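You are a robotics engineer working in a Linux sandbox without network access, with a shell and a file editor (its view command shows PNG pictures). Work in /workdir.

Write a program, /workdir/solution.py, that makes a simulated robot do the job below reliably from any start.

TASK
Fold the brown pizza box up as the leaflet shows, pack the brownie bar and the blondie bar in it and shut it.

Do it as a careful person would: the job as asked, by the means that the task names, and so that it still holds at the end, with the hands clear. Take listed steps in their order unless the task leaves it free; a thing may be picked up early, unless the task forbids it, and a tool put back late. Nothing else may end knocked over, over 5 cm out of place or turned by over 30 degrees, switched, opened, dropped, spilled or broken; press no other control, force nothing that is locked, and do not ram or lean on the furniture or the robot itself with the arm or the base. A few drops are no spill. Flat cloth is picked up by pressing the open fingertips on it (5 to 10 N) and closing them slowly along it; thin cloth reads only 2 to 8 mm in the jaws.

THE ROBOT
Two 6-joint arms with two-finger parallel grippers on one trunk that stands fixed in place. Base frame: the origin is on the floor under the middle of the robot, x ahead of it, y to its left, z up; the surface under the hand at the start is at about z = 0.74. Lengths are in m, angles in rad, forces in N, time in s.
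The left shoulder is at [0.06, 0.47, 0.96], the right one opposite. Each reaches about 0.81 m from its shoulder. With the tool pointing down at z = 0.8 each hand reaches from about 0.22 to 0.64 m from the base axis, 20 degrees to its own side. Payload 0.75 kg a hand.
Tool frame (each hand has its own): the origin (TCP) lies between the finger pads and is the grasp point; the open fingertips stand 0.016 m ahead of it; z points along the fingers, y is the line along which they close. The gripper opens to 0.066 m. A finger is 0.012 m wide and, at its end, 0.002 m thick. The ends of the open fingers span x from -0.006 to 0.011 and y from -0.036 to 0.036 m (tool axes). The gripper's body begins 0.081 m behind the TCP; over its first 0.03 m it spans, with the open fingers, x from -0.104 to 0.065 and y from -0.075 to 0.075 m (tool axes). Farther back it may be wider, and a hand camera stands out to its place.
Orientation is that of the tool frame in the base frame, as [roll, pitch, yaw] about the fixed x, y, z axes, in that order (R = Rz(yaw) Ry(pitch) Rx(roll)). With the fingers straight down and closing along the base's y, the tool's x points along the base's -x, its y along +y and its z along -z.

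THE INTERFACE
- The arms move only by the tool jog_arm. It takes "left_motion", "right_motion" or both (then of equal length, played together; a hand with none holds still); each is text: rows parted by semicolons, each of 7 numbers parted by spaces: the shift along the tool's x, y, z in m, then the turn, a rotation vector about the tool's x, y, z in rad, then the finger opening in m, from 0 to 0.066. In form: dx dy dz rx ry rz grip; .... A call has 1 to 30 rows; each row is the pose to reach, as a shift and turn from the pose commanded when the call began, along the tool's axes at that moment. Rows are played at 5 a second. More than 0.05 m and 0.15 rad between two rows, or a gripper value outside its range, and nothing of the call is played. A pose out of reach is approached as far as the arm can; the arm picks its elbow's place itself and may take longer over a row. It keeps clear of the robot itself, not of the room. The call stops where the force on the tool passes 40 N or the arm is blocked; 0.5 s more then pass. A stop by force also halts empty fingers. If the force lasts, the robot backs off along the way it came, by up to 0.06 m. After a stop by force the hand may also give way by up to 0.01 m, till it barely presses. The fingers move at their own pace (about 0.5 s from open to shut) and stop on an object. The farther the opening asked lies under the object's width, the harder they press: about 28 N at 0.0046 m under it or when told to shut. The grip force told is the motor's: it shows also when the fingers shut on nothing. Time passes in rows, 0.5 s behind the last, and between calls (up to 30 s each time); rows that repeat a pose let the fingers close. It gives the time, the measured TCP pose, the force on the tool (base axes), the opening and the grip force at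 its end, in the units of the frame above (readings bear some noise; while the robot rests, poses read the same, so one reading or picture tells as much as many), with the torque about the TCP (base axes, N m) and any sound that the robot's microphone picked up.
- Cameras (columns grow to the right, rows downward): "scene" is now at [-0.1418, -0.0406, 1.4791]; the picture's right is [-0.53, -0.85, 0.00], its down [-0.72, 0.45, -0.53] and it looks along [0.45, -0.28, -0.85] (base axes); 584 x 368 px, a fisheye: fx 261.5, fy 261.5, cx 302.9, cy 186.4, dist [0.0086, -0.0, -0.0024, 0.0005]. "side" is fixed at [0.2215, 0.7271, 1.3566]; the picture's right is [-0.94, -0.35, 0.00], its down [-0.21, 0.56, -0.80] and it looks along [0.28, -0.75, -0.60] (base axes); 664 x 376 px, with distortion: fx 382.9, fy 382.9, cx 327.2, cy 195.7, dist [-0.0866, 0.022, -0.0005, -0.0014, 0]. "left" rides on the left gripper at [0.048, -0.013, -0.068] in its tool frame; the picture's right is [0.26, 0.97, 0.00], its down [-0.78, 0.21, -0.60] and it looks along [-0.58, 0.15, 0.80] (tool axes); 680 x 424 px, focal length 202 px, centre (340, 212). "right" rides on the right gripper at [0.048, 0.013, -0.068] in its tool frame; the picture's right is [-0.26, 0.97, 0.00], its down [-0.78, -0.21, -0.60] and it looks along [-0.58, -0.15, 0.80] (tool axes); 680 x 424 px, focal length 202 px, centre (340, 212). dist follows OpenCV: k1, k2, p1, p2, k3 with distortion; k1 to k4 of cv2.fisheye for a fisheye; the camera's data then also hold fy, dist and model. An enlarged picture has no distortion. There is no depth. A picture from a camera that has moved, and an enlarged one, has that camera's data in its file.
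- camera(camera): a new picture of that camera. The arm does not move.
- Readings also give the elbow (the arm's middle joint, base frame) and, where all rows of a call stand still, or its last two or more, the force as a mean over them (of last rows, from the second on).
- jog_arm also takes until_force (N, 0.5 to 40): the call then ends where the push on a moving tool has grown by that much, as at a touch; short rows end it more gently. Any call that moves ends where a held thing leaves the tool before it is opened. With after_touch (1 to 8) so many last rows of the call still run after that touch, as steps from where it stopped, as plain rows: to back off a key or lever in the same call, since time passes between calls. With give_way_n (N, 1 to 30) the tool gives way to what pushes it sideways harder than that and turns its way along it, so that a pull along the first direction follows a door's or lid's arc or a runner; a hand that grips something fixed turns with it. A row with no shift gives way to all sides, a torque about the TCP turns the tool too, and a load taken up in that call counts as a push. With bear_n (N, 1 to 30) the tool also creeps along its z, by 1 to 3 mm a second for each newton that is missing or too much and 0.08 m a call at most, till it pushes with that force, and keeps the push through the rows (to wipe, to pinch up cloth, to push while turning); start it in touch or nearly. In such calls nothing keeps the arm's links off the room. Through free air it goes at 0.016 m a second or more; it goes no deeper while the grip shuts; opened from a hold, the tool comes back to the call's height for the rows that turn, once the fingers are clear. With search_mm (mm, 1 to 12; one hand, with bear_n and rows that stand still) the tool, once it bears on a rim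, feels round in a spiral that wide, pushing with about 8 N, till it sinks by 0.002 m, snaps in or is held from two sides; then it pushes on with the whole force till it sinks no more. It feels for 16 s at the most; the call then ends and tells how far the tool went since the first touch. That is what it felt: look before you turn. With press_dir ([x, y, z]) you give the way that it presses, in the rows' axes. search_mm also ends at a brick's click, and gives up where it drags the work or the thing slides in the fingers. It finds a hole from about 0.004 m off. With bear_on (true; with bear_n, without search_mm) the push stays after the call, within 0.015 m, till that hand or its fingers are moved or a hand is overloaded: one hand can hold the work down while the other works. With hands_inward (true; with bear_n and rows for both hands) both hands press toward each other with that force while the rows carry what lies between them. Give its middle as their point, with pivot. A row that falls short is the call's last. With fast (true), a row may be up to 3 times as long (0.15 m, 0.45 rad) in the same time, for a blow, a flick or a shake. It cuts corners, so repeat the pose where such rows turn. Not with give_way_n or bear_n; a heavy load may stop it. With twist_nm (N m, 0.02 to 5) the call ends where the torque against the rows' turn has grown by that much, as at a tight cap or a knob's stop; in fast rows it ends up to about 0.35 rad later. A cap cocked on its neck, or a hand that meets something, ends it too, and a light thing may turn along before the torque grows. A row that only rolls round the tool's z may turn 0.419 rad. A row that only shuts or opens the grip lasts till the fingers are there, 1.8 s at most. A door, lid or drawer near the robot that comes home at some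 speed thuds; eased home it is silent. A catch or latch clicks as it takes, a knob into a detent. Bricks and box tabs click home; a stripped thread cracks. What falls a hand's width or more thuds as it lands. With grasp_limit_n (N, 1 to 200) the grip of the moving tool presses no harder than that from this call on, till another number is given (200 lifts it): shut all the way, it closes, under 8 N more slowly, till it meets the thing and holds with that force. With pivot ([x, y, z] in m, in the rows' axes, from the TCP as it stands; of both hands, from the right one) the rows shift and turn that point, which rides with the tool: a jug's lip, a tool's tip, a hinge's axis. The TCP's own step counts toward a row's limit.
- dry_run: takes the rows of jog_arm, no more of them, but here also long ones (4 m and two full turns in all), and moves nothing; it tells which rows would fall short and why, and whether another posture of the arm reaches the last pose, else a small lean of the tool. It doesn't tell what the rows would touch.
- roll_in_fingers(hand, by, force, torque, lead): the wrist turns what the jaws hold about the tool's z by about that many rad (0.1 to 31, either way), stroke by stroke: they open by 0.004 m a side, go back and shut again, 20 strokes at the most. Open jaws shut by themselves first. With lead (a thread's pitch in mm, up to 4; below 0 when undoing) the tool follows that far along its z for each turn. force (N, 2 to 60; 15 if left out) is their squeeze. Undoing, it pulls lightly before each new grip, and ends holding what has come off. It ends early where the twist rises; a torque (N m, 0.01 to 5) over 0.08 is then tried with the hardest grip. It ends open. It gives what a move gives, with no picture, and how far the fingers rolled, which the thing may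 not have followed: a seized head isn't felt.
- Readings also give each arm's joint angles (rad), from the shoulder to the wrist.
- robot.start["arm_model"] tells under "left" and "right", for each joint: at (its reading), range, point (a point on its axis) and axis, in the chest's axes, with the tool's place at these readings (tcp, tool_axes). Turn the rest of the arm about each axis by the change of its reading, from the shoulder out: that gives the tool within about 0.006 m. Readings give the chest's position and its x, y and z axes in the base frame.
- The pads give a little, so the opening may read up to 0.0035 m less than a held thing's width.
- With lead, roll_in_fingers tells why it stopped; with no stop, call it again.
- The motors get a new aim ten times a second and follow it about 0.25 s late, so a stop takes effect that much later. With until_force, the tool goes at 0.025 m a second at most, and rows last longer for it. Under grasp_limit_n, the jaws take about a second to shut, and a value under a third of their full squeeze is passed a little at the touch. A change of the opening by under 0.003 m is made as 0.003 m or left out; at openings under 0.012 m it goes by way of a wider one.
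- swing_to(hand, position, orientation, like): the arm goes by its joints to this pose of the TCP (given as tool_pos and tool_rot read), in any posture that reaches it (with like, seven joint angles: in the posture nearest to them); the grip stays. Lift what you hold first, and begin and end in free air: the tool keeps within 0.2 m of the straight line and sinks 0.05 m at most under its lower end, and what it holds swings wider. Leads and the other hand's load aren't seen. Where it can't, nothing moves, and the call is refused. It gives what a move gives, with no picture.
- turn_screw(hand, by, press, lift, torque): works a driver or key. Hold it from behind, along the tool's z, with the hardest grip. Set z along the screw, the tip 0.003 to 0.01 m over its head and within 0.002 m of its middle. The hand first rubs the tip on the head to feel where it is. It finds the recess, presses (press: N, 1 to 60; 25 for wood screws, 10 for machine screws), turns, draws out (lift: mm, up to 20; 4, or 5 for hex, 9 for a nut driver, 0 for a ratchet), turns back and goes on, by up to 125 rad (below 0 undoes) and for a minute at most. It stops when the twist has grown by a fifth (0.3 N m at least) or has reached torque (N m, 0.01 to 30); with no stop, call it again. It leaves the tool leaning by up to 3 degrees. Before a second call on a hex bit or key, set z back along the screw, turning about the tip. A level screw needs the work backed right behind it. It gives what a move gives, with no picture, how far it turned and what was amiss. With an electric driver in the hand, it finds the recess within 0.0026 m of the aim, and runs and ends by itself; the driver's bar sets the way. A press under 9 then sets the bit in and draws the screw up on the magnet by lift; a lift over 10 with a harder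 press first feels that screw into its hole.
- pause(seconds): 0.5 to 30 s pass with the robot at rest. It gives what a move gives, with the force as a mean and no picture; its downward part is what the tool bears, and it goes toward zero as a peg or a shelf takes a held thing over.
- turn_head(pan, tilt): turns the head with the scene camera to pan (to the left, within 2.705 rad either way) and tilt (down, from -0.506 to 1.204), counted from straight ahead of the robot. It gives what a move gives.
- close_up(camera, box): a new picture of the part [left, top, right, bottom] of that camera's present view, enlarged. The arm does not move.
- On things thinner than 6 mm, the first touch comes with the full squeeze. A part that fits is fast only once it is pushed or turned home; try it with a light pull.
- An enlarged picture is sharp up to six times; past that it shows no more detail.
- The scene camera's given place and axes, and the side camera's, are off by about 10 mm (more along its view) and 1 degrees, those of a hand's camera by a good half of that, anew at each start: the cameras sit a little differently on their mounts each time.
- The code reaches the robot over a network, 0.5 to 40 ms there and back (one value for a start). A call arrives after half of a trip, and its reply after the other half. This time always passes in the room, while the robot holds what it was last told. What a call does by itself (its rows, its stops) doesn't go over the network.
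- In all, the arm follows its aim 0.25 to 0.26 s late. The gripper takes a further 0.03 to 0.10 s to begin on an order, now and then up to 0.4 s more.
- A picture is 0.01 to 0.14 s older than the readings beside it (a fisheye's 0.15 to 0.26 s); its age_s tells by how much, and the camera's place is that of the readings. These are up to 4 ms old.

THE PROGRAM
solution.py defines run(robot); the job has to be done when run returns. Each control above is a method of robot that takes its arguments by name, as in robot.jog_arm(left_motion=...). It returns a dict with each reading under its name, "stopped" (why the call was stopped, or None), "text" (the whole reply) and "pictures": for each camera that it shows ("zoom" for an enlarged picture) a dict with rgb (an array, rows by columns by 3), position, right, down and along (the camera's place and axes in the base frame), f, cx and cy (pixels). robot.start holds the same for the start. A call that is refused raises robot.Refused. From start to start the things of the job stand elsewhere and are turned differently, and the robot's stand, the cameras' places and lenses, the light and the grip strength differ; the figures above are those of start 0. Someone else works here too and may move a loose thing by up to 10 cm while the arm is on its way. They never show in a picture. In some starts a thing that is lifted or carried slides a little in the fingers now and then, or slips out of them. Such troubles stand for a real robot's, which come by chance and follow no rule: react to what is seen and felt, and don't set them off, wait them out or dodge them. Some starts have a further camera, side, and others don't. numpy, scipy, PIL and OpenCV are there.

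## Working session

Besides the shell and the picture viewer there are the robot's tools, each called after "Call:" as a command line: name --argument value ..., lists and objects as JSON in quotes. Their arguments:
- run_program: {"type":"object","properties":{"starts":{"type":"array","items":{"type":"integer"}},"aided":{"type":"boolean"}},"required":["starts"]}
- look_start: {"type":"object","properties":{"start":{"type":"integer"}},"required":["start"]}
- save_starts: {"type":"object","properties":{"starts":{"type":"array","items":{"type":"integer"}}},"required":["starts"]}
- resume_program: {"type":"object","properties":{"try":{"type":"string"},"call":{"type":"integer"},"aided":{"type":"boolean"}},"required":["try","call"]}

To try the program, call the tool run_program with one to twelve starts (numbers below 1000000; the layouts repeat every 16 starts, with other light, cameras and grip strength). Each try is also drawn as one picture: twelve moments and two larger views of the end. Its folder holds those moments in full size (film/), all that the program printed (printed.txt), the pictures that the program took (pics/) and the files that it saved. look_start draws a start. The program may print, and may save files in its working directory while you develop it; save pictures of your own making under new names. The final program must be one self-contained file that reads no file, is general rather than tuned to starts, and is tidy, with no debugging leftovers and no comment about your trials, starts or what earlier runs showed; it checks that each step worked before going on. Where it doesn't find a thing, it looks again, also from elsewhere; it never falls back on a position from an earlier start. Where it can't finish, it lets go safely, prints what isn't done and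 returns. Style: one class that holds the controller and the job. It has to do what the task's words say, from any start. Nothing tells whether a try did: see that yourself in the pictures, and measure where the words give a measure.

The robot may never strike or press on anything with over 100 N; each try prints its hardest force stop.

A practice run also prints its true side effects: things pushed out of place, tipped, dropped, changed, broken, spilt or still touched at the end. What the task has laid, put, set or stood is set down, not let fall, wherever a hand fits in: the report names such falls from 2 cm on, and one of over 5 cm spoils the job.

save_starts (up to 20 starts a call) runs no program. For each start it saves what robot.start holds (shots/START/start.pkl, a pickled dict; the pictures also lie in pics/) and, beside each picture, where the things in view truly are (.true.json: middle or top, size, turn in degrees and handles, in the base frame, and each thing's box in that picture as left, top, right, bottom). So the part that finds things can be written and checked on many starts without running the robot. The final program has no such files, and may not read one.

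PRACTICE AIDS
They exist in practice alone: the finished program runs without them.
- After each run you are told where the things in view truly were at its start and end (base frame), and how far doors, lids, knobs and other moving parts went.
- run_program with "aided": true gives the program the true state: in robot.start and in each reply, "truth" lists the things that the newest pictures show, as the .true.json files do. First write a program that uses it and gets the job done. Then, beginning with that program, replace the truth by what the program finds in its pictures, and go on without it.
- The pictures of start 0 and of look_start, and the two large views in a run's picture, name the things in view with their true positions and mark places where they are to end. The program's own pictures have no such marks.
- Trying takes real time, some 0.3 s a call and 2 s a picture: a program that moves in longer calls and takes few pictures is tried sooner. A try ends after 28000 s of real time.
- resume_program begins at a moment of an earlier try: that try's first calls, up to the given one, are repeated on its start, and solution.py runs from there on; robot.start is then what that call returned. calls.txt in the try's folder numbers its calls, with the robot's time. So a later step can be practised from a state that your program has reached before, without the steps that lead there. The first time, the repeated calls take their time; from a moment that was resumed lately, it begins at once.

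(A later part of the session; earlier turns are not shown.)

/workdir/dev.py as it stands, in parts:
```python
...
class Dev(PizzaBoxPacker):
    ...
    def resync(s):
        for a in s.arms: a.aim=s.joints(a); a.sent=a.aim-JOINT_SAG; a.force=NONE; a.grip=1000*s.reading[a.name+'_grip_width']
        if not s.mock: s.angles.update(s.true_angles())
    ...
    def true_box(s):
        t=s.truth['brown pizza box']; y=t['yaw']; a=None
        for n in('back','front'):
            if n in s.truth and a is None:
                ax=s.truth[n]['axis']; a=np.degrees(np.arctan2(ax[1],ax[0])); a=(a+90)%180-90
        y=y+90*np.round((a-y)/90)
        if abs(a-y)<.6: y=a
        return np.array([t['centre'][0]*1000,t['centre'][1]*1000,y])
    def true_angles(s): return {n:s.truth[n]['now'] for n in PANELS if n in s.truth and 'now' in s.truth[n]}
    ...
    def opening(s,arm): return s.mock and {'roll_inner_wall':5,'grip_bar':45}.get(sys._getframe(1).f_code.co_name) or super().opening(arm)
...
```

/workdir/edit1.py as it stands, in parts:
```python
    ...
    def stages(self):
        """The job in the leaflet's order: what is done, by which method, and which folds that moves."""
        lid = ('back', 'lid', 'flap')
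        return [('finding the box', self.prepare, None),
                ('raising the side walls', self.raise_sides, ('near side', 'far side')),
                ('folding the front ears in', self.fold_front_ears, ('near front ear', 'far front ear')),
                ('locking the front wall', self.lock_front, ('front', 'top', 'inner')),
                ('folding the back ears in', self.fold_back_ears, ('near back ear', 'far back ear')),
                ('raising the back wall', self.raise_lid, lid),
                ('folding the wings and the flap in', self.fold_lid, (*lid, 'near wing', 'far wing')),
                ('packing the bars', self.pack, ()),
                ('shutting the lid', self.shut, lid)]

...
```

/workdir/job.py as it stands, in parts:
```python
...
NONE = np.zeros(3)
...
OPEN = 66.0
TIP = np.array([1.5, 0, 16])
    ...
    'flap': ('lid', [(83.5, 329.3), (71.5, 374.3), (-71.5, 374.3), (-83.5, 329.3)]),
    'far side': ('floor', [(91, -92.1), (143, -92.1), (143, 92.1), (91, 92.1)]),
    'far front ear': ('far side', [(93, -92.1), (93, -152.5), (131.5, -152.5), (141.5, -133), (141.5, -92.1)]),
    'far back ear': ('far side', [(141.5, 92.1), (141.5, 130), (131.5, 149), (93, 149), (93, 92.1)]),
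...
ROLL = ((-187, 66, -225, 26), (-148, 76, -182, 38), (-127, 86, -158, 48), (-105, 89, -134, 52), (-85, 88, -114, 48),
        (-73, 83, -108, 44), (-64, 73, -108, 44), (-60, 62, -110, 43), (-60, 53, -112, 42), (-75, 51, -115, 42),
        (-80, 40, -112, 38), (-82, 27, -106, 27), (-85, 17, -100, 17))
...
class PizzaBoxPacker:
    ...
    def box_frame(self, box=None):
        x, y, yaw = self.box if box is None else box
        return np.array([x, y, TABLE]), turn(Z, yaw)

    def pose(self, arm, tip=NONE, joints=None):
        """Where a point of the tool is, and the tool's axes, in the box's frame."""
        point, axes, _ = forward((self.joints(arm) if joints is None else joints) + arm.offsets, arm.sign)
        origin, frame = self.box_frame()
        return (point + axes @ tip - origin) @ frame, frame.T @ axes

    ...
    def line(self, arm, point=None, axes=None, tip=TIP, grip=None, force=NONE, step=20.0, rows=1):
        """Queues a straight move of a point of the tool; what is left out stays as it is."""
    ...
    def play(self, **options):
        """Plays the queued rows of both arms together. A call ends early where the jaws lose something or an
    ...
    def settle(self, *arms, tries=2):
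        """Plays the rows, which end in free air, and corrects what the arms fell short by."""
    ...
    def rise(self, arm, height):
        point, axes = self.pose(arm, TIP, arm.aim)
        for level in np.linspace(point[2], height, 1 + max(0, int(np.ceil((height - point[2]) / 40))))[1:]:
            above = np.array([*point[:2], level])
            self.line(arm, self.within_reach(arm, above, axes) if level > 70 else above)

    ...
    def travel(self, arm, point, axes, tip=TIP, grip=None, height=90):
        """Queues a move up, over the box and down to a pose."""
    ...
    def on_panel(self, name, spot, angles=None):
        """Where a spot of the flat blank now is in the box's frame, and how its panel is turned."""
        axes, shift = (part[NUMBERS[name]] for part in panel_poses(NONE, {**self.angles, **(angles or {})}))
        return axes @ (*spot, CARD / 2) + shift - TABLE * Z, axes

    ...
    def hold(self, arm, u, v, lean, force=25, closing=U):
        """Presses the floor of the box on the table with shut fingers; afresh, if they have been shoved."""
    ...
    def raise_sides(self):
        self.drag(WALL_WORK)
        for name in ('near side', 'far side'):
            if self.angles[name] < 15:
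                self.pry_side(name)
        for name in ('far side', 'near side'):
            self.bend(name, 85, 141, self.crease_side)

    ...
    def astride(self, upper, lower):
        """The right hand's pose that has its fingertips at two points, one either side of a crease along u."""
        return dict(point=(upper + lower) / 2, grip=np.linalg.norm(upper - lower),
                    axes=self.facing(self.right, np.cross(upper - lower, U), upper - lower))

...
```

```bash
cd /workdir; cat dev.py | cut -c1-220; cat solution.py; sed -n '/    def call(/,/    def turn_head\|    def gaze/p' job.py | head -330
```

```text
"""dev harness: truth, checkpoints"""
import pickle,sys,time,os,traceback
from job import *
np.set_printoptions(precision=1,suppress=True,linewidth=220)
def nm(n):
    n=n.replace('brown pizza box ','').replace('left','near').replace('right','far').replace('lid wing','wing').replace('lid flap','flap')
    return {'front wall':'front','wall top':'top','inner wall':'inner','back wall':'back'}.get(n,n)
SHORT=lambda n:''.join(w[0] for w in n.split()).upper() if ' ' in n else n
def where():
    f=sys._getframe(1); names=[]
    while f: names.append(f.f_code.co_name); f=f.f_back
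    return '/'.join([n for n in names if n not in('note_lean','solve','queue','line','play','settle','call','jog_arm','travel','swing','rise','warn','persist','run','bend','hover') and n[0] not in '_<'][:2])
class Dev(PizzaBoxPacker):
    d=np.zeros(3)
    def __init__(s,robot,state=None):
        s.mock=(type(robot).__name__=='Mock'); s.n=0; s.truth={}; s.shots=[]; s.shown={}
        super().__init__(robot); s.absorb(robot.start)
        if state:
            s.__dict__.update(pickle.load(open('/workdir/runs/'+state+'.pkl','rb'))); s.shown={}; s.absorb(robot.start); s.mock=(type(robot).__name__=='Mock')
            if s.mock:
                for a in s.arms: robot.put(a.name,a.sent)
                s.reading=robot.st
            s.n0=s.n
    def resync(s):
        for a in s.arms: a.aim=s.joints(a); a.sent=a.aim-JOINT_SAG; a.force=NONE; a.grip=1000*s.reading[a.name+'_grip_width']
        if not s.mock: s.angles.update(s.true_angles())
    def absorb(s,r):
        for t in r.get('truth') or []: s.truth[nm(t['name'])]=t
    def call(s,control,**a):
        s.n+=1; r=super().call(control,**a); s.absorb(r)
        if r.get('stopped'): print('STOPPED',s.n,where(),r['stopped'][:90])
        if not s.mock:
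            if control=='jog_arm':
                for a_ in s.arms:
                    F=np.array(r[a_.name+'_force'])
                    if np.linalg.norm(F)>33: print('HIGH',s.n,where(),a_.name,F.round(),a_.force.round())
            if (L:=s.truth.get('leaflet')):
                c=np.array([*L['centre'][:2],L['yaw']/200])
                if abs(c-s.__dict__.setdefault('leaf',c)).max()>.002: print('LEAFLET moved',s.n,where(),(c-s.leaf)*1000); s.leaf=c
            for l in r.get('text','').split('\n'):
                if 'lick' in l or 'thud' in l: print('SOUND',s.n,l[:100])
        if control=='jog_arm' and ('short' in r.get('text','') or 'clear' in r.get('text','')): print('TEXT',[l for l in r['text'].split('\n') if 'short' in l or 'clear' in l])
        return r
    def save(s,name):
        print('CHECKPOINT',name,'call',s.n,'t',s.reading['clock'],'cpu',round(time.process_time()),flush=True)
        pickle.dump({k:v for k,v in s.__dict__.items() if k not in('robot','reading','shots')},open(name+'.pkl','wb'))
    def true_box(s):
        t=s.truth['brown pizza box']; y=t['yaw']; a=None
        for n in('back','front'):
            if n in s.truth and a is None:
                ax=s.truth[n]['axis']; a=np.degrees(np.arctan2(ax[1],ax[0])); a=(a+90)%180-90
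        y=y+90*np.round((a-y)/90)
        if abs(a-y)<.6: y=a
        return np.array([t['centre'][0]*1000,t['centre'][1]*1000,y])
    def true_angles(s): return {n:s.truth[n]['now'] for n in PANELS if n in s.truth and 'now' in s.truth[n]}
    def fit(s,views,box,angles,*a):
        if s.mock: return SimpleNamespace(views=views,box=s.box,angles=s.angles,good=200,expected=200,share=1,score=1,cover=0)
        return super().fit(views,box,angles,*a)
    def box_view(s): return s.overview if s.mock else super().box_view()
    def queue(s,arm,joints,grip,force):
        super().queue(arm,joints,grip,NONE if s.mock else force); arm.force=force
        if s.mock and not s.__dict__.get('quick'):
            from mock import cloud
            from scipy.spatial import cKDTree
            G=np.stack(np.meshgrid(np.arange(-142,143,6.),np.arange(-204,376,6.),[0.]),-1).reshape(-1,3); k=blank_panel(G).astype(int)-1; G,k=G[k>=0],k[k>=0]
            A,S=panel_poses(s.box,s.angles); P=np.einsum('nij,nj->ni',A[k],G)+S[k]
            d,i=cKDTree(P).query(cloud(joints+arm.offsets,arm.sign,grip,False)); j=d.argmin()
            if d[j]<6: print('WARN box',arm.name,list(PANELS)[k[i[j]]].replace(' ','_'),round(d[j]),where())
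    def find_bar(s,view,name,*a):
        t=s.truth.get(name+' bar'); tr=t and np.array([*np.array(t['centre'][:2])*1000,t['yaw']])
        if s.mock:
            B=s.__dict__.setdefault('mbars',{})
            if a[1]==150: B[name]=a[0]; print('WARN moved',name,a[0],s.robot.calls)
            return B.get(name,tr)
        p=super().find_bar(view,name,*a)
        if t and p is not None and abs(tr-p).max()>8: print('   true-seen',tr-p)
        return p
    def holds_bar(s,arm): return (s.mock and sys._getframe(1).f_code.co_name!='withdraw') or super().holds_bar(arm)
    def opening(s,arm): return s.mock and {'roll_inner_wall':5,'grip_bar':45}.get(sys._getframe(1).f_code.co_name) or super().opening(arm)
    def find_fingers(s,*a):
        if not s.mock: return super().find_fingers(*a)
    def adjust(s,*a):
        if s.mock: return 0
        return super().adjust(*a)
    def calibrate(s):
        super().calibrate()
        for arm in s.arms: print('  ',np.degrees(arm.offsets),arm.mount[:3],np.degrees(arm.mount[3:]))
    def find_box(s,view,turns,state):
        if s.mock: return SimpleNamespace(score=1,share=1,place=s.true_box() if turns==90 else s.box)
        return super().find_box(view,turns,state)
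    def free_places(s,*a):
        if not s.mock: return super().free_places(*a)
        top=s.from_above
        def clean(*b):
            t=top(*b); x,y=np.moveaxis(t.places,-1,0); on=(x+y>250)&(x-y<872+(s.robot.n!=9)*100) if s.robot.n in(3,9,14) else (y>-500)&(x>230)
            t.light=1.*on; t.yellow=t.red=0*t.light
            for n in BARS:
                p=s.find_bar(None,n,0,0); t.light[(abs((t.places-p[:2])@turn(Z,p[2])[:2,:2])<BAR[:2]/2+6).all(-1)]=0
            return t
        s.from_above=clean; r=super().free_places(*a); del s.from_above; return r
    def interpret(s,views,choices,slack):
        if s.mock and choices:
            f=sys._getframe(3); f=f.f_back if f.f_code.co_name=='hover' else f; who=f.f_code.co_name; k=next(iter(choices[0][0])); n=f.f_locals.get('attempt',0)
            s.angles.update({'pry':{k if k!='front' else 'inner':25*n},'crease_side':{k:85},'raise_front':{'front':50},
                'pry_lid':{'flap':26*n,'lid':7*n},'raise_back':dict(back=30,lid=8,flap=0)}.get(who,choices[0][0]))
        return super().interpret(views,choices,slack)
    def note_miss(s,arm,d):
        if d>14: print('MISS',s.n,where(),arm.name,round(d))
    def note_lean(s,arm,m):
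        d=np.degrees(np.linalg.norm(m[3:])/30); k=(arm.name,where()); L=s.__dict__.setdefault('leans',{})
        if d>L.get(k,0)+3: L[k]=d; print('WARN lean',arm.name,round(d),round(np.linalg.norm(m[:3]),1),where())
    def note_fit(s,views,fit,choices,slack):
        if s.mock: return
        small=[SimpleNamespace(**{**vars(v),'rgb':np.float16(v.rgb)}) for v in views]
        pickle.dump(dict(views=small,choices=choices,slack=slack,locked=s.locked,box=s.truth and s.true_box(),angles=s.true_angles(),est=s.box.copy(),est_angles=dict(s.angles),who=where()),open(f'fit{s.n:03d}.pkl','wb'))
        o=[f'  fit#{s.n} {sys._getframe(3).f_code.co_name} {fit.good}/{fit.expected}','' if fit.share>=.5 else 'UNSURE','dbox',fit.box-s.box]
        if s.truth:
            A=s.true_angles(); o+=['true-fit',s.true_box()-fit.box,' '.join(f'{SHORT(k)}:{fit.angles[k]:.0f}/{A[k]:.0f}' for k in A if abs(fit.angles[k]-A[k])>2.5 or abs(fit.angles[k]-s.angles[k])>4)]
        else: o+=[' '.join(f'{SHORT(k)}:{v:.0f}' for k,v in fit.angles.items() if abs(v-s.angles[k])>4)]
        print(*o,flush=True)
    def note(s,tag,arm=None,tip=TIP,goal=None):
        o=[tag]
        if arm is not None:
            p=s.pose(arm,tip)[0]; o+=[p] if goal is None else ['err',p-goal]
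        if s.truth:
            A=s.true_angles(); o.append(' '.join(f'{SHORT(k)}={v:.0f}' for k,v in A.items() if abs(v-s.shown.get(k,0))>1.5))
            s.shown.update({k:v for k,v in A.items() if abs(v-s.shown.get(k,0))>1.5})
            d=s.true_box()-s.box
            if abs(d-s.d).max()>1.0: o+=['BOX',d]; s.d=d
            if s.truth['brown pizza box'].get('tilt'): o+=['TILT',s.truth['brown pizza box']['tilt']]
        print(*o,flush=True)
def logged(robot,f):
    if type(robot).__name__=='Mock': return f()
    import contextlib
    with open('log.txt','w',buffering=1) as o,contextlib.redirect_stdout(o):
        try: f()
        except Exception: traceback.print_exc(file=o); raise
    L=open('log.txt').read().split('\n'); print(sum('SETBACK' in l for l in L),'setbacks',*[l for l in L if 'Not done' in l])
import sys; sys.path.insert(0,'/workdir')
from dev import *
def run(robot):
    logged(robot,lambda:Dev(robot).run())
    def call(self, control, **arguments):
        reply = getattr(self.robot, control)(**arguments)
        if 'left_tool_pos' in reply:
            self.reading = reply
        self.clicks += reply['text'].count('click')
        return reply

    def joints(self, arm):
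        """The joint angles as read, refined by the finer reading of the tool's pose."""
        axes = Rotation.from_euler('xyz', self.reading[arm.name + '_tool_rot']).as_matrix()
        coarse = np.delete(self.reading[arm.name + '_joint angles'], 2)
        return inverse(1000 * np.array(self.reading[arm.name + '_tool_pos']), axes, arm.sign, coarse)

    def opening(self, arm):
        return 1000 * self.reading[arm.name + '_grip_width']

    def box_frame(self, box=None):
        x, y, yaw = self.box if box is None else box
        return np.array([x, y, TABLE]), turn(Z, yaw)

    def pose(self, arm, tip=NONE, joints=None):
        """Where a point of the tool is, and the tool's axes, in the box's frame."""
        point, axes, _ = forward((self.joints(arm) if joints is None else joints) + arm.offsets, arm.sign)
        origin, frame = self.box_frame()
        return (point + axes @ tip - origin) @ frame, frame.T @ axes

    def solve(self, arm, point, axes, near=None):
        """The joint angles for a pose of the TCP. At the end of its reach the tool leans a little."""
        def misses(joints):
            place, turned, _ = forward(joints + arm.offsets, arm.sign)
            return np.append(place - point + (turned - axes) @ TIP, 30 * spin_of(axes.T @ turned))

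        origin, frame = self.box_frame()
        point, axes = origin + frame @ point, frame @ axes
        joints = inverse(point, axes, arm.sign, (arm.aim if near is None else near) + arm.offsets) - arm.offsets
        if (joints < JOINT_LOW).any() or (joints > JOINT_HIGH).any():
            joints = least_squares(misses, np.clip(joints, JOINT_LOW + 0.01, JOINT_HIGH - 0.01),
                                   bounds=(JOINT_LOW, JOINT_HIGH), ftol=1e-4).x
            self.note_lean(arm, misses(joints))
            if np.linalg.norm(misses(joints)) > 9:
                raise Setback('a pose is out of reach')
        return joints

    def queue(self, arm, joints, grip, force):
        """Adds a row. Its command leads the joints by what makes up for their sag and friction and adds a push."""
        arm.way = np.clip(arm.way + (joints - arm.aim) / 0.002, -1, 1)
        arm.aim, arm.grip, arm.force = joints, grip, force
        torque = forward(joints, arm.sign)[2].T @ self.box_frame()[1] @ force
        last = arm.rows[-1][0] if arm.rows else arm.sent
        command = joints - JOINT_SAG + JOINT_STICK * arm.way + torque / JOINT_STIFFNESS
        (start, start_axes, _), (end, end_axes, _) = forward(last, arm.sign), forward(command, arm.sign)
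        rows = 1 + int(max(np.linalg.norm(end - start) / 44, np.linalg.norm(spin_of(start_axes.T @ end_axes)) / 0.146))
        arm.rows += [(row, grip, command - joints) for row in np.linspace(last, command, rows + 1)[1:]]

    def line(self, arm, point=None, axes=None, tip=TIP, grip=None, force=NONE, step=20.0, rows=1):
        """Queues a straight move of a point of the tool; what is left out stays as it is."""
        start, start_axes = self.pose(arm, tip, arm.aim)
        start_grip, start_force = arm.grip, arm.force
        shift = NONE if point is None else point - start
        twist = NONE if axes is None else spin_of(start_axes.T @ axes)
        widen = 0 if grip is None else grip - start_grip
        rows = int(np.ceil(max(rows, np.linalg.norm(shift) / step, np.linalg.norm(twist) / 0.12,
                               np.linalg.norm(force - start_force) / 4)))
        for part in np.arange(1, rows + 1) / rows:
            now = start_axes @ spin(twist * part)
            self.queue(arm, self.solve(arm, start + shift * part - now @ tip, now), start_grip + widen * part,
                       start_force + (force - start_force) * part)

    def swing(self, arm, point, axes, tip=TIP, grip=None):
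        """Queues a move by the joints through free air."""
        start = arm.aim
        goal = self.solve(arm, point - axes @ tip, axes, near=UPRIGHT)
        places = [forward(start + (goal - start) * part, arm.sign) for part in np.linspace(0, 1, 6)]
        effort = max(max(np.linalg.norm(b[0] - a[0]) / 28, np.linalg.norm(spin_of(a[1].T @ b[1])) / 0.115)
                     for a, b in zip(places, places[1:]))
        rows = int(5 * effort) + 1
        for part in np.arange(1, rows + 1) / rows:
            self.queue(arm, start + (goal - start) * part, arm.grip if grip is None else grip, NONE)

    def motion(self, arm, count):
        """So many of an arm's queued rows as text for jog_arm."""
        start, start_axes, _ = forward(arm.sent, arm.sign)
        texts = []
        for joints, grip, _ in (arm.rows + arm.rows[-1:] * count)[:count]:
            point, axes, _ = forward(joints, arm.sign)
            row = (*(point - start) @ start_axes / 1000, *spin_of(start_axes.T @ axes), np.clip(grip, 0, OPEN) / 1000)
            texts.append(' '.join(f'{value:.6f}' for value in row))
        return '; '.join(texts)

    def rejoin(self, arm, command):
        """Takes up an arm's remaining rows from another command than the planned one."""
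        arm.sent = command
        arm.rows[:0] = [((command + joints) / 2, grip, lead) for joints, grip, lead in arm.rows[:1]]

    def play(self, **options):
        """Plays the queued rows of both arms together. A call ends early where the jaws lose something or an
        arm falls short; the rows then go on from there."""
        shortfalls = 0
        while moving := [arm for arm in self.arms if arm.rows]:
            count = min(30, max(len(arm.rows) for arm in moving))
            reply = self.call('jog_arm', **{arm.name + '_motion': self.motion(arm, count) for arm in moving}, **options)
            if lost := re.search(r'row (\d+).*held thing', reply['stopped'] or ''):
                for arm in self.arms:
                    arm.rows = arm.rows[int(lost[1]) - 1:] or arm.rows[-1:] or [(arm.sent, arm.grip, arm.sent - arm.aim)]
                    self.rejoin(arm, self.joints(arm) - JOINT_SAG)
            elif reply['stopped']:
                for arm in self.arms:
                    self.restart(arm)
                raise Setback(reply['stopped'])
            else:
                short = dict(re.findall(r'(left|right) hand out of reach.*?row (\d+)', reply['text']))
                played = min([count, *map(int, short.values())])
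                for arm in moving:
                    (arm.sent, _, lead), arm.rows = arm.rows[:played][-1], arm.rows[played:]
                    if arm.name in short:
                        self.rejoin(arm, self.joints(arm) + lead)
                        shortfalls += 1
                if shortfalls > 5:
                    raise Setback('an arm cannot go its way')

    def settle(self, *arms, tries=2):
        """Plays the rows, which end in free air, and corrects what the arms fell short by."""
        def miss(arm, goal):
            return np.linalg.norm(self.pose(arm, TIP)[0] - self.pose(arm, TIP, goal)[0])

        pending = [(arm, arm.aim) for arm in arms]
        for _ in range(tries):
            for arm, goal in pending:
                self.queue(arm, goal, arm.grip, NONE)
            self.play()
            for arm, goal in pending:
                reached = self.joints(arm)
                arm.sent, arm.aim = arm.sent + reached - goal, reached
                self.note_miss(arm, miss(arm, goal))
            pending = [(arm, goal) for arm, goal in pending if miss(arm, goal) > 1.5]
        if any(miss(arm, goal) > 40 for arm, goal in pending):
            raise Setback('an arm is off its course')

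    def facing(self, arm, fingers, closing):
        """Tool axes with the jaws along that line and the camera on the shoulder's side."""
        axes = tool_axes(fingers, closing)
        return axes if axes[:, 0] @ self.homeward(arm) > 0 else axes @ turn(Z, 180)

    def homeward(self, arm):
        """The level direction from the box to an arm's shoulder, in the box's frame."""
        origin, frame = self.box_frame()
        return unit((np.array([60, 470 * arm.sign, TABLE]) - origin) @ frame)

    def within_reach(self, arm, point, axes):
        """A place for the fingertips, drawn toward the shoulder as far as it takes to keep the elbow bent."""
        origin, frame = self.box_frame()
        for step in range(0, 200, 5):
            place = point + step * self.homeward(arm)
            if inverse(origin + frame @ (place - axes @ TIP), frame @ axes, arm.sign, UPRIGHT)[2] > 0.48:
                break
        return place

    def rise(self, arm, height):
        point, axes = self.pose(arm, TIP, arm.aim)
        for level in np.linspace(point[2], height, 1 + max(0, int(np.ceil((height - point[2]) / 40))))[1:]:
            above = np.array([*point[:2], level])
            self.line(arm, self.within_reach(arm, above, axes) if level > 70 else above)

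    def skyline(self, first, last, angles):
        """How high the box, so folded, stands near the way between two points."""
        points = edge_points(panel_poses(NONE, angles))
        gaps = np.linalg.norm(points[:, None, :2] - np.linspace(first, last, 12)[:, :2], axis=2).min(1)
        return np.max(points[gaps < 70, 2], initial=TABLE) - TABLE

    def travel(self, arm, point, axes, tip=TIP, grip=None, height=90):
        """Queues a move up, over the box and down to a pose."""
        if height >= 90:
            height = max(height, self.skyline(self.pose(arm, TIP, arm.aim)[0], point, self.angles) + 35)
        self.rise(arm, height)
        above = point + Z * max(0, height - point[2]) + axes @ (TIP - tip)
        self.swing(arm, self.within_reach(arm, above, axes), axes, grip=grip)
        self.line(arm, point, axes, tip)

    def park(self, *arms):
        origin, frame = self.box_frame()
        for arm in arms:
            point = (np.array([320, 330 * arm.sign, TABLE + 260]) - origin) @ frame
            self.travel(arm, point, frame.T @ tool_axes(-Z, V), grip=OPEN, height=130)
        self.play()

    def stand_by(self, arm):
        """Takes a hand up and back toward its shoulder, out of the other's way."""
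        self.travel(arm, np.array([20, 200 * arm.sign, 140.0]), self.facing(arm, -Z - 0.15 * self.homeward(arm), U))
        self.play()

    def limit_grip(self, arm, newtons):
        self.play()
        self.line(arm)
        self.play(grasp_limit_n=newtons)

    def withdraw(self):
        """Lets go of whatever the hands touch, setting a held bar down first, and parks them."""
        arms = sorted(self.arms, key=lambda arm: -arm.force[2])
        for arm in arms:
            arm.rows, arm.aim, arm.force = [], self.joints(arm), NONE
            arm.grip = 0 if self.holds_bar(arm) else self.opening(arm)
        for arm in arms:
            self.line(arm, rows=2)
            point, axes = self.pose(arm, TIP)
            if self.holds_bar(arm):
                point[2] = 10
                self.line(arm, point, step=6)
            if point[2] < 200:
                self.line(arm, grip=min(self.opening(arm) + 25, OPEN), rows=4)
                self.line(arm, self.within_reach(arm, point - 55 * axes[:, 2], axes), step=12)
            self.limit_grip(arm, 200)
        self.carrier = None
        self.park(*self.arms)

    # ---------------------------------------------------------------- seeing

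    def camera_pose(self, arm, joints, offsets, mount):
        """A hand camera's place and its axes (right, down, along) in the base frame."""
        point, axes, _ = forward(joints + offsets, arm.sign)
        place, camera = self.camera_mount(arm, mount)
        return point + axes @ place, axes @ camera

    def camera_mount(self, arm, mount):
        axes = tool_axes((-0.5767, 0.153 * arm.sign, 0.8025), np.array([0.2562 * arm.sign, 0.9666, 0]))
        return (np.array([47.5, -12.6 * arm.sign, -68]) + mount[:3],
                spin(mount[3:]) @ np.column_stack([axes[:, 1], -axes[:, 0], axes[:, 2]]))

    def view(self, picture, camera, slack):
        """A picture in shares of the table's white, with its camera's data and how far those may be off
        (mm, degrees). The colour of that white is the usual one of all the camera's pictures."""
        rgb = picture['rgb'] + np.float32(4)
        white = np.median(rgb[rgb[..., 2] >= np.percentile(rgb[..., 2], 88)], 0)
        self.tints[camera].append(white / white[0])
        return SimpleNamespace(
            rgb=rgb / np.float32(white[0] * np.median(self.tints[camera], 0)), exposure=white[0], slack=slack,
            place=1000 * np.array(picture['position']),
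            axes=np.column_stack([picture['right'], picture['down'], picture['along']]),
            focal=np.array([picture['f'], picture.get('fy', picture['f'])]),
            centre=np.array([picture['cx'], picture['cy']]),
            fisheye=picture['dist'] if picture.get('model') == 'fisheye' else None)

    def hand_view(self, arm):
        view = self.view(self.call('camera', camera=arm.name)['pictures'][arm.name], arm.name, (2, 0.4))
        view.joints = self.joints(arm)
        view.place, view.axes = self.camera_pose(arm, view.joints, arm.offsets, arm.mount)
        return view

    def scene_view(self, picture):
        return moved(self.view(picture, 'scene', (3, 0.15)), *self.scene_error)

    def box_view(self):
        """The scene camera's enlarged view of the box and of all the room that its blank takes."""
        pixels = project(self.overview, np.vstack([edge_points(panel_poses(self.box, state)) for state in (self.angles, {})]))
        size = self.overview.rgb.shape[1::-1]
        corners = np.clip([pixels.min(0) - 10, pixels.max(0) + 10], 0, size).astype(int)
        return self.scene_view(self.call('close_up', camera='scene', box=corners.ravel().tolist())['pictures']['zoom'])

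    def match_edges(self, view, poses, reach):
        """Finds the box's visible edges in a view, each within so many steps of where it should be.

        A step is a pixel, or 0.9 mm if that is more. An edge shows as a change of colour against the
        table, as a dark groove where it is a flat crease, as a light line where it is cut and faces up,
        and otherwise as a change of shade.
        """
        axes, shifts = poses
        points, own = edge_points(poses), axes[EDGES.panel]
        along, normal = np.einsum('nij,nj->ni', own, EDGES.along), own[:, :, 2]
        outward, rays = np.cross(along, normal), unit(points - view.place)
        step = np.maximum(np.linalg.norm(points - view.place, axis=1) / view.focal[0], 0.9)[:, None]
        sideways = unit(np.cross(rays, along))
        sideways *= np.sign(dot(sideways, outward) + 1e-9)[:, None]
        (inner, inner_gap), (outer, outer_gap) = (first_panel(poses, view.place, points + k * sideways * (2.5 * step + 1))
                                                  for k in (-1, 1))
        faces = axes[:, :, 2] * np.sign(dot(view.place - shifts, axes[:, :, 2]))[:, None]
        level = (outer >= 0) & (dot(faces[outer], faces[EDGES.panel]) > cos(10)) & (abs(outer_gap) < 12)
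        joined = EDGES.crease & (outer == PARENTS[EDGES.panel])
        topmost = ~EDGES.crease & (outward[:, 2] > 0.6) & (dot(outward, rays) < -0.6) & (outer_gap > -2)
        topmost &= (inner == EDGES.panel) | (inner_gap > 0) & ((inner >= 0) | (outer < 0))
        usable = topmost | (inner == EDGES.panel) & (joined | (outer_gap > -2) & ~level)
        usable &= np.linalg.norm(np.cross(rays, along), axis=1) > 0.3
        topmost &= outer >= 0
        points = points + CARD / 2 * np.where(joined[:, None], unit(faces[EDGES.panel] + faces[outer] + 1e-9),
                                              normal * (np.sign(dot(sideways, normal)) * ~topmost)[:, None])

        offsets = np.arange(-reach - 4, reach + 4.1, 0.5)
        middle, beside, ahead = (project(view, points + shift)[:, None, None] for shift in (0, sideways * step, along))
        pixels = middle + (beside - middle) * offsets[:, None, None] + (ahead - middle) * np.linspace(-2, 2, 5)[:, None]
        red, _, blue = np.moveaxis(sample(view.rgb, pixels) + 1e-3, -1, 0)
        lit = gaussian_filter1d(1.0 * is_robot(red, blue).any(2), 2, axis=1) < 0.02
        light, brown = np.log(red).mean(2), np.log(red / blue).mean(2)

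        def slope(profile, width):
            return gaussian_filter1d(profile, width, axis=1, order=1, mode='nearest')

        scores = np.select([kind[:, None] for kind in (outer < 0, topmost, level)],
                           [-16 * slope(brown, 2), -50 * slope(slope(light, 1.5), 1.5), 250 * slope(slope(light, 3), 3)],
                           30 * abs(slope(light, 2))) * lit
        usable &= lit[:, len(offsets) // 2]
        found, clear = peaks(scores[:, 8:-8] * np.exp(-0.5 * (offsets[8:-8] / reach) ** 2), offsets[8:-8], 0.3)
        clear &= usable
        return SimpleNamespace(panel=EDGES.panel[clear], points=points[clear], ways=(sideways / step)[clear],
                               misses=found[clear], expected=usable.sum())

    def cover(self, view, poses):
        """How much more of what is brown than of the bare table the box would cover in a view."""
        red, _, blue = np.moveaxis(view.rgb[4::8, 4::8], -1, 0)
        evidence = np.clip((np.log(red / blue) - 0.22) * 9, -1, 1) * ~is_robot(red, blue)
        rows, columns = np.nonzero(evidence)
        rays = np.column_stack([(np.column_stack([columns, rows]) * 8 + 4.5 - view.centre) / view.focal, np.ones(len(rows))])
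        return evidence[rows, columns][first_panel(poses, view.place, view.place + rays @ view.axes.T)[0] >= 0].sum()

    def fit(self, views, box, angles, slack, folds, reaches):
        """Fits the box, the cameras and some folds to views. Slack and folds tell how far they may be off."""
        def state():
            shifts, turns = change[3 + len(folds):].reshape(-1, 2, 3).transpose(1, 0, 2)
            return ([moved(view, shift, spin(np.radians(turned))) for view, shift, turned in zip(views, shifts, turns)],
                    box + change[:3], {**angles, **{name: angles[name] + more for name, more in zip(folds, change[3:])}})

        def slopes(edges, number):
            def turning(centre, axis):
                return np.radians(dot(np.cross(axis, edges.points - centre), edges.ways))

            columns = [*edges.ways.T[:2], turning(poses[1][0], Z)]
            for name in folds:
                (point, direction), (axes, shift) = hinge_of(name), (part[NUMBERS[name]] for part in poses)
                columns.append(turning(axes @ point + shift, axes @ direction) * np.isin(edges.panel, carried_by(name)))
            camera = np.zeros((len(views), 6, len(edges.panel)))
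            camera[number] = *edges.ways.T, *(turning(cameras[number].place, axis) for axis in np.eye(3))
            return np.vstack([columns, *-camera]).T
```

```bash
cd /workdir; cat > rl.py <<'EOF'
from dev import *
def start(robot,state,err):
    s=Dev(robot,state); 
    s.resync(); s.left.force=-25*Z
    s.box=s.true_box()-np.array(err); return s
def P(s,st,dv=0,dz=0):
    return s.astride(np.array([55.0,st[0]+dv,st[1]+dz]),np.array([55.0,st[2]+dv,st[3]+dz]))
def rep(s,tag):
    arm=s.right; s.play()
    p,ax=s.pose(arm,TIP); y=ax[:,1]*np.sign(ax[1,1]+ax[2,1]); g=s.opening(arm)
    up,lo=p+y*g/2,p-y*g/2; A=s.true_angles()
    c,_=s.on_panel('top',(55,-151.3),A); d=(up-c)[1:]
    F=np.array(s.reading['right_force'])@s.box_frame()[1]
    print(tag,'z %.0f'%p[2],'up',up[1:].round(),'lo',lo[1:].round(),'r %.0f'%(np.hypot(*d)),'fti %.0f %.0f %.0f =%.0f'%(A['front'],A['top'],A['inner'],A['front']+A['top']+A['inner']),'S %.0f %.0f E %.0f %.0f'%(A['far side'],A['near side'],A['far front ear'],A['near front ear']),'F',F.round(),'dv %.1f'%(s.true_box()-s.box)[1])
def go(s,tag,sts,dv=0,each=False,dz=0):
    for st in sts:
        s.line(s.right,**P(s,st,dv,dz),step=8,rows=3)
        if each: rep(s,f'  {st}')
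    if not each: s.line(s.right,rows=6); rep(s,tag)
def back(s,dv=0,T=ROLL):
    for st in T[8::-1]: s.line(s.right,**P(s,st,dv),step=12)
    rep(s,'   back')
def shut(s):
    s.line(s.right,grip=0,rows=3); s.line(s.right,rows=4); rep(s,'shut %.1f')
    print('opening',s.opening(s.right))
EOF
cat > solution.py <<'EOF'
import sys; sys.path.insert(0,'/workdir')
from rl import *
def run(robot):
    s=start(robot,'071_start90/stage2',[-3.9,0.5,-0.5])
    s.travel(s.right,**P(s,ROLL[0])); s.settle(s.right,tries=1); rep(s,'begin')
    go(s,'p1',ROLL[1:10],each=True); back(s)
    go(s,'p2a',ROLL[1:7]); go(s,'p2',ROLL[7:11],each=True)
    go(s,'p3',[(-81,35,-109,33),ROLL[11],(-83,22,-103,22),ROLL[12]],each=True); shut(s)
EOF
python3 -c "import solution"
```

```text
(no output)
```

Call:
resume_program --try "071_start90" --call 151 --aided true

```text
start 90: the program ran to its end; ended at 325 s after 21 calls; force stops 0; side effects: bake box is still touched; bake box front is still touched; bake box inner is still touched; picture: runs/072_start90/film.png
truly, at the start (base frame, m): brown pizza box middle [0.317, -0.01, 0.741], turned 7.0 degrees; brownie bar middle [0.31, -0.298, 0.75], turned 15.0 degrees; brown pizza box inside top [0.317, -0.009, 0.742], turned 7.0 degrees; blondie bar middle [0.525, -0.291, 0.75], turned -6.0 degrees; brown pizza box left side middle [0.201, -0.024, 0.741], turned to 0.0 degrees (shut 90.0, open 0.0); brown pizza box front wall middle [0.332, -0.13, 0.741], turned to -0.0 degrees (shut 90.0, open 0.0); brown pizza box back wall middle [0.303, 0.11, 0.741], turned to -0.0 degrees (shut 90.0, open 0.0); brown pizza box left front ear middle [0.216, -0.145, 0.741], turned to -0.0 degrees (shut 90.0, open 0.0); brown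 pizza box left back ear middle [0.187, 0.095, 0.741], turned to 0.0 degrees (shut 90.0, open 0.0); brown pizza box right side middle [0.433, 0.004, 0.741], turned to 0.0 degrees (shut 90.0, open 0.0); brown pizza box wall top middle [0.335, -0.158, 0.741], turned to -0.0 degrees (shut 90.0, open 0.0); brown pizza box inner wall middle [0.339, -0.186, 0.741], turned to -0.0 degrees (shut 90.0, open 0.0); brown pizza box right front ear middle [0.448, -0.116, 0.741], turned to -0.0 degrees (shut 90.0, open 0.0); brown pizza box right back ear middle [0.419, 0.123, 0.741], turned to 0.0 degrees (shut 90.0, open 0.0); brown pizza box lid middle [0.289, 0.226, 0.741], turned to 0.0 degrees (shut 90.0, open 0.0); brown pizza box left lid wing middle [0.18, 0.217, 0.741], turned to 0.0 degrees (shut 90.0, open 0.0)
truly, at the end (base frame, m): brown pizza box middle [0.394, 0.005, 0.741], turned 7.0 degrees; brownie bar middle [0.31, -0.298, 0.75], turned 15.0 degrees; brown pizza box inside top [0.394, 0.006, 0.742], turned 7.0 degrees; blondie bar middle [0.525, -0.291, 0.75], turned -6.0 degrees; brown pizza box right front ear middle [0.467, -0.079, 0.768], turned to 90.0 degrees (shut 90.0, open 0.0); brown pizza box back wall middle [0.38, 0.125, 0.741], turned to 0.5 degrees (shut 90.0, open 0.0); brown pizza box right back ear middle [0.472, 0.135, 0.766], turned to -0.5 degrees (shut 90.0, open 0.0); brown pizza box inner wall middle [0.405, -0.084, 0.77], turned to 126.2 degrees (shut 90.0, open 0.0); brown pizza box front wall middle [0.405, -0.088, 0.767], turned to 90.5 degrees (shut 90.0, open 0.0); brown pizza box wall top middle [0.405, -0.086, 0.795], turned to 53.3 degrees (shut 90.0, open 0.0); brown pizza box right side middle [0.486, 0.016, 0.767], turned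 to 88.0 degrees (shut 90.0, open 0.0); brown pizza box left front ear middle [0.343, -0.094, 0.768], turned to 90.0 degrees (shut 90.0, open 0.0); brown pizza box left back ear middle [0.289, 0.114, 0.767], turned to -0.6 degrees (shut 90.0, open 0.0); brown pizza box lid middle [0.367, 0.241, 0.741], turned to -0.5 degrees (shut 90.0, open 0.0); brown pizza box right lid wing middle [0.474, 0.258, 0.741], turned to 0.1 degrees (shut 90.0, open 0.0); brown pizza box left side middle [0.303, -0.005, 0.767], turned to 88.0 degrees (shut 90.0, open 0.0)
truly, parts that move: brown pizza box left side turns from 90 (shut) to 0 (open) degrees: 0 at the start, 0 to 140.1 on the way, 88 at the end; brown pizza box front wall turns from 90 (shut) to 0 (open) degrees: -0 at the start, -0.2 to 95.3 on the way, 90.5 at the end; brown pizza box back wall turns from 90 (shut) to 0 (open) degrees: -0 at the start, -0 to 1.9 on the way, 0.5 at the end; brown pizza box left front ear turns from 90 (shut) to 0 (open) degrees: -0 at the start, -5 to 134.1 on the way, 90 at the end; brown pizza box left back ear turns from 90 (shut) to 0 (open) degrees: 0 at the start, -5 to 0.2 on the way, -0.6 at the end; brown pizza box right side turns from 90 (shut) to 0 (open) degrees: 0 at the start, 0 to 144.5 on the way, 88 at the end; brown pizza box wall top turns from 90 (shut) to 0 (open) degrees: -0 at the start, -0 to 53.3 on the way, 53.3 at the end; brown pizza box inner wall turns from 90 (shut) to 0 (open) degrees: -0 at the start, -0 to 130 on the way, 126.2 at the end
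188.   73.] lo [-226.   33.] r 62 fti 43 11 13 =67 S 78 77 E 78 77 F [-4. -1.  2.] dv 0.5
  (-148, 76, -182, 38) z 56 up [-145.   75.] lo [-180.   36.] r 34 fti 48 11 13 =72 S 78 77 E 78 77 F [-4. -2.  2.] dv 0.5
  (-127, 86, -158, 48) z 65 up [-125.   84.] lo [-157.   45.] r 33 fti 61 12 13 =86 S 77 75 E 81 80 F [-4. -2.  2.] dv 0.5
  (-105, 89, -134, 52) z 68 up [-105.   87.] lo [-134.   50.] r 32 fti 73 13 14 =100 S 77 75 E 85 85 F [-5. -2.  2.] dv 0.5
  (-85, 88, -114, 48) z 68 up [-85.  88.] lo [-114.   48.] r 33 fti 84 15 16 =115 S 77 75 E 88 88 F [-5. -2.  3.] dv 0.5
  (-73, 83, -108, 44) z 65 up [-73.  84.] lo [-108.   45.] r 33 fti 91 16 19 =126 S 77 75 E 94 95 F [ 0. -2. -2.] dv 0.5
  (-64, 73, -108, 44) z 59 up [-65.  73.] lo [-108.   44.] r 30 fti 93 26 28 =147 S 78 77 E 102 102 F [-2. -3.  2.] dv 0.5
  (-60, 62, -110, 43) z 55 up [-59.  65.] lo [-108.   46.] r 29 fti 95 34 32 =161 S 78 77 E 112 112 F [-6. -5.  5.] dv 0.5
  (-60, 53, -112, 42) z 57 up [-59.  63.] lo [-110.   51.] r 29 fti 95 34 36 =165 S 78 78 E 114 114 F [-9. -8. 10.] dv 0.5
  (-75, 51, -115, 42) z 56 up [-65.  61.] lo [-105.   51.] r 29 fti 88 37 44 =169 S 79 79 E 105 105 F [5. 4. 3.] dv 0.5
   back z 46 up [-187.   66.] lo [-225.   26.] r 62 fti 52 16 19 =87 S 80 80 E 80 80 F [ 5.  1. -3.] dv 0.5
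p2a z 59 up [-64.  74.] lo [-107.   45.] r 34 fti 90 27 32 =149 S 80 79 E 95 96 F [-3. -3.  1.] dv 0.5
  (-60, 62, -110, 43) z 56 up [-59.  65.] lo [-108.   46.] r 32 fti 92 30 41 =163 S 81 81 E 99 100 F [-7. -5.  4.] dv 0.5
  (-60, 53, -112, 42) z 54 up [-59.  60.] lo [-110.   49.] r 32 fti 92 24 58 =173 S 81 81 E 99 99 F [-8. -9.  7.] dv 0.5
  (-75, 51, -115, 42) z 53 up [-67.  57.] lo [-108.   48.] r 31 fti 83 33 61 =177 S 83 83 E 88 88 F [7. 6. 2.] dv 0.5
  (-80, 40, -112, 38) z 46 up [-71.  47.] lo [-104.   45.] r 29 fti 84 32 81 =198 S 86 86 E 89 89 F [-5. -1.  4.] dv 0.5
  (-81, 35, -109, 33) z 34 up [-74.  35.] lo [-101.   33.] r 30 fti 88 32 105 =224 S 88 88 E 89 89 F [1. 1. 3.] dv 0.5
  (-82, 27, -106, 27) z 29 up [-76.  29.] lo [-100.   29.] r 33 fti 89 32 117 =237 S 88 88 E 90 90 F [-5. -3.  2.] dv 0.5
  (-83, 22, -103, 22) z 25 up [-77.  25.] lo [-96.  25.] r 35 fti 90 32 121 =244 S 87 87 E 90 90 F [-6. -4.  4.] dv 0.5
  (-85, 17, -100, 17) z 22 up [-86.  22.] lo [-96.  22.] r 35 fti 90 43 130 =263 S 88 88 E 90 90 F [-5. -6.  8.] dv 0.5
shut %.1f z 20 up [-90.  20.] lo [-95.  20.] r 35 fti 90 53 126 =270 S 88 88 E 90 90 F [-5. -6.  5.] dv 0.5
opening 4.8999999999999995
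```

```bash
cd /workdir; grep -n "fit#194" -A2 runs/071_start90/log.txt | cut -c1-200; sed -n '/    def hold(/,/    def hook/p' job.py
cat > solution.py <<'EOF'
import sys; sys.path.insert(0,'/workdir')
from rl import *
B=((-187,66,-225,26),(-150,70,-183,30),(-125,74,-156,34),(-105,76,-135,36),(-85,79,-116,39),(-73,77,-104,41),(-66,66,-102,42),(-64,53,-102,42),(-68,40,-101,38),(-73,26,-101,26),(-77,18,-101,18),(-85,17,-100,17))
def run(robot):
    s=start(robot,'071_start90/stage2',[-4.5,0.0,-0.4]); s.left.force=NONE
    s.hold(s.left, 40, 84, (-0.1, 0.55)); s.box=s.true_box()-[-4.5,0,-0.4]
    for dv in (0,-4,4):
        s.travel(s.right,**P(s,B[0],dv)); s.settle(s.right,tries=1); rep(s,'begin %d'%dv)
        go(s,'a',B[1:5],dv); go(s,'b',B[5:7],dv); go(s,'c',B[7:9],dv); go(s,'d',B[9:11],dv); go(s,'e',B[11:],dv); shut(s)
        s.line(s.right,grip=OPEN,rows=3); s.rise(s.right,120); s.play()
EOF
python3 -c "import solution"
```

```text
96:  fit#194 drag 1178/1247  dbox [5.7 0.1 1.4] true-fit [-4.7 -0.1 -0.3] front:40/46 top:47/14 inner:123/56
97-hold 25 [-4.  2. 28.] [44.3 82.1  6.9]  BOX [-4.7 -0.1 -0.3]
98-roll 43 err [ 1.8  1.  12.2] front=61 top=19 inner=71 FS=81 NS=78 NFE=82
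    def hold(self, arm, u, v, lean, force=25, closing=U):
        """Presses the floor of the box on the table with shut fingers; afresh, if they have been shoved."""
        pressing = arm.force.any() and np.linalg.norm(self.reading[arm.name + '_force']) < force + 8
        if pressing and np.linalg.norm(self.pose(arm, TIP)[0] - (u, v, 0)) < 20:
            return
        axes = self.facing(arm, -np.array([*lean, 1]), closing)
        self.travel(arm, np.array([u, v, 15.0]), axes, grip=0, height=15 if arm.force.any() else 90)
        self.settle(arm, tries=1)
        self.line(arm, np.array([u, v, 4.0]), step=6)
        self.line(arm, force=-force * Z)
        self.play()
        self.note(f"hold {force} {np.round(self.reading[arm.name + '_force'])}", arm)

    def carry(self, arms, goal, pull):
        """Moves the hands that hold the box along with it to a goal, and makes up for what they lag behind."""
        start, holds = self.box, [(self.pose(arm, TIP)[0], *self.pose(arm, TIP, arm.aim), arm.force) for arm in arms]
        steps = int(max(np.linalg.norm(goal[:2] - start[:2]) / 6, abs(goal[2] - start[2]) / 1.5)) + 1
        for part in np.arange(1, steps + 1) / steps:
            self.box = start + (goal - start) * part
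            for arm, (_, point, axes, press) in zip(arms, holds):
                way = unit(point - self.pose(arm, TIP, arm.aim)[0])
                self.queue(arm, self.solve(arm, point - axes @ TIP, axes), 0, press + pull * way)
        for _ in range(2):
            self.play()
            for arm, (touch, *_) in zip(arms, holds):
                lag = np.clip(touch - self.pose(arm, TIP)[0], -15, 15) * (1, 1, 0)
                self.note(f'lag {lag}')
                self.line(arm, self.pose(arm, TIP, arm.aim)[0] + lag, force=arm.force, step=6)
        self.play()
        for arm in arms:
            arm.aim = self.joints(arm)

    def drag(self, goal, leeway=20):
        """Slides the box to a goal if it is far off: by its front wall once that is locked, else under two fingertips."""
        for attempt in range(3):
            if np.linalg.norm((goal - self.box) * (1, 1, 2.5)) < (14 if attempt else leeway):
                return
            if self.locked:
                self.clamp(0, 1)
                self.carry([self.right], goal, 0)
                self.unclamp()
            else:
                for arm, v in zip(self.arms, (85, -130) if max(self.angles.values()) < 12 else (200, -25)):
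                    for u, lean in itertools.product((0, 25, 50, 75), np.outer((0.3, 0.45, 0.12), self.homeward(arm))):
                        if self.comfortable(arm, np.array([u, v, 0]), self.facing(arm, -Z - lean, U)):
                            break
                    self.hold(arm, u, v, lean[:2], force=14)
                    arm.aim = self.joints(arm)
                    self.line(arm, force=-9 * Z)
                self.play()
                self.carry(self.arms, goal, 3.5)
                for arm in self.arms:
                    self.let_go(arm)
                self.play()
            self.look()

    def let_go(self, arm, height=90):
        self.line(arm, rows=2)
        self.rise(arm, height)

    def hook(self, arm, inward, lean):
```

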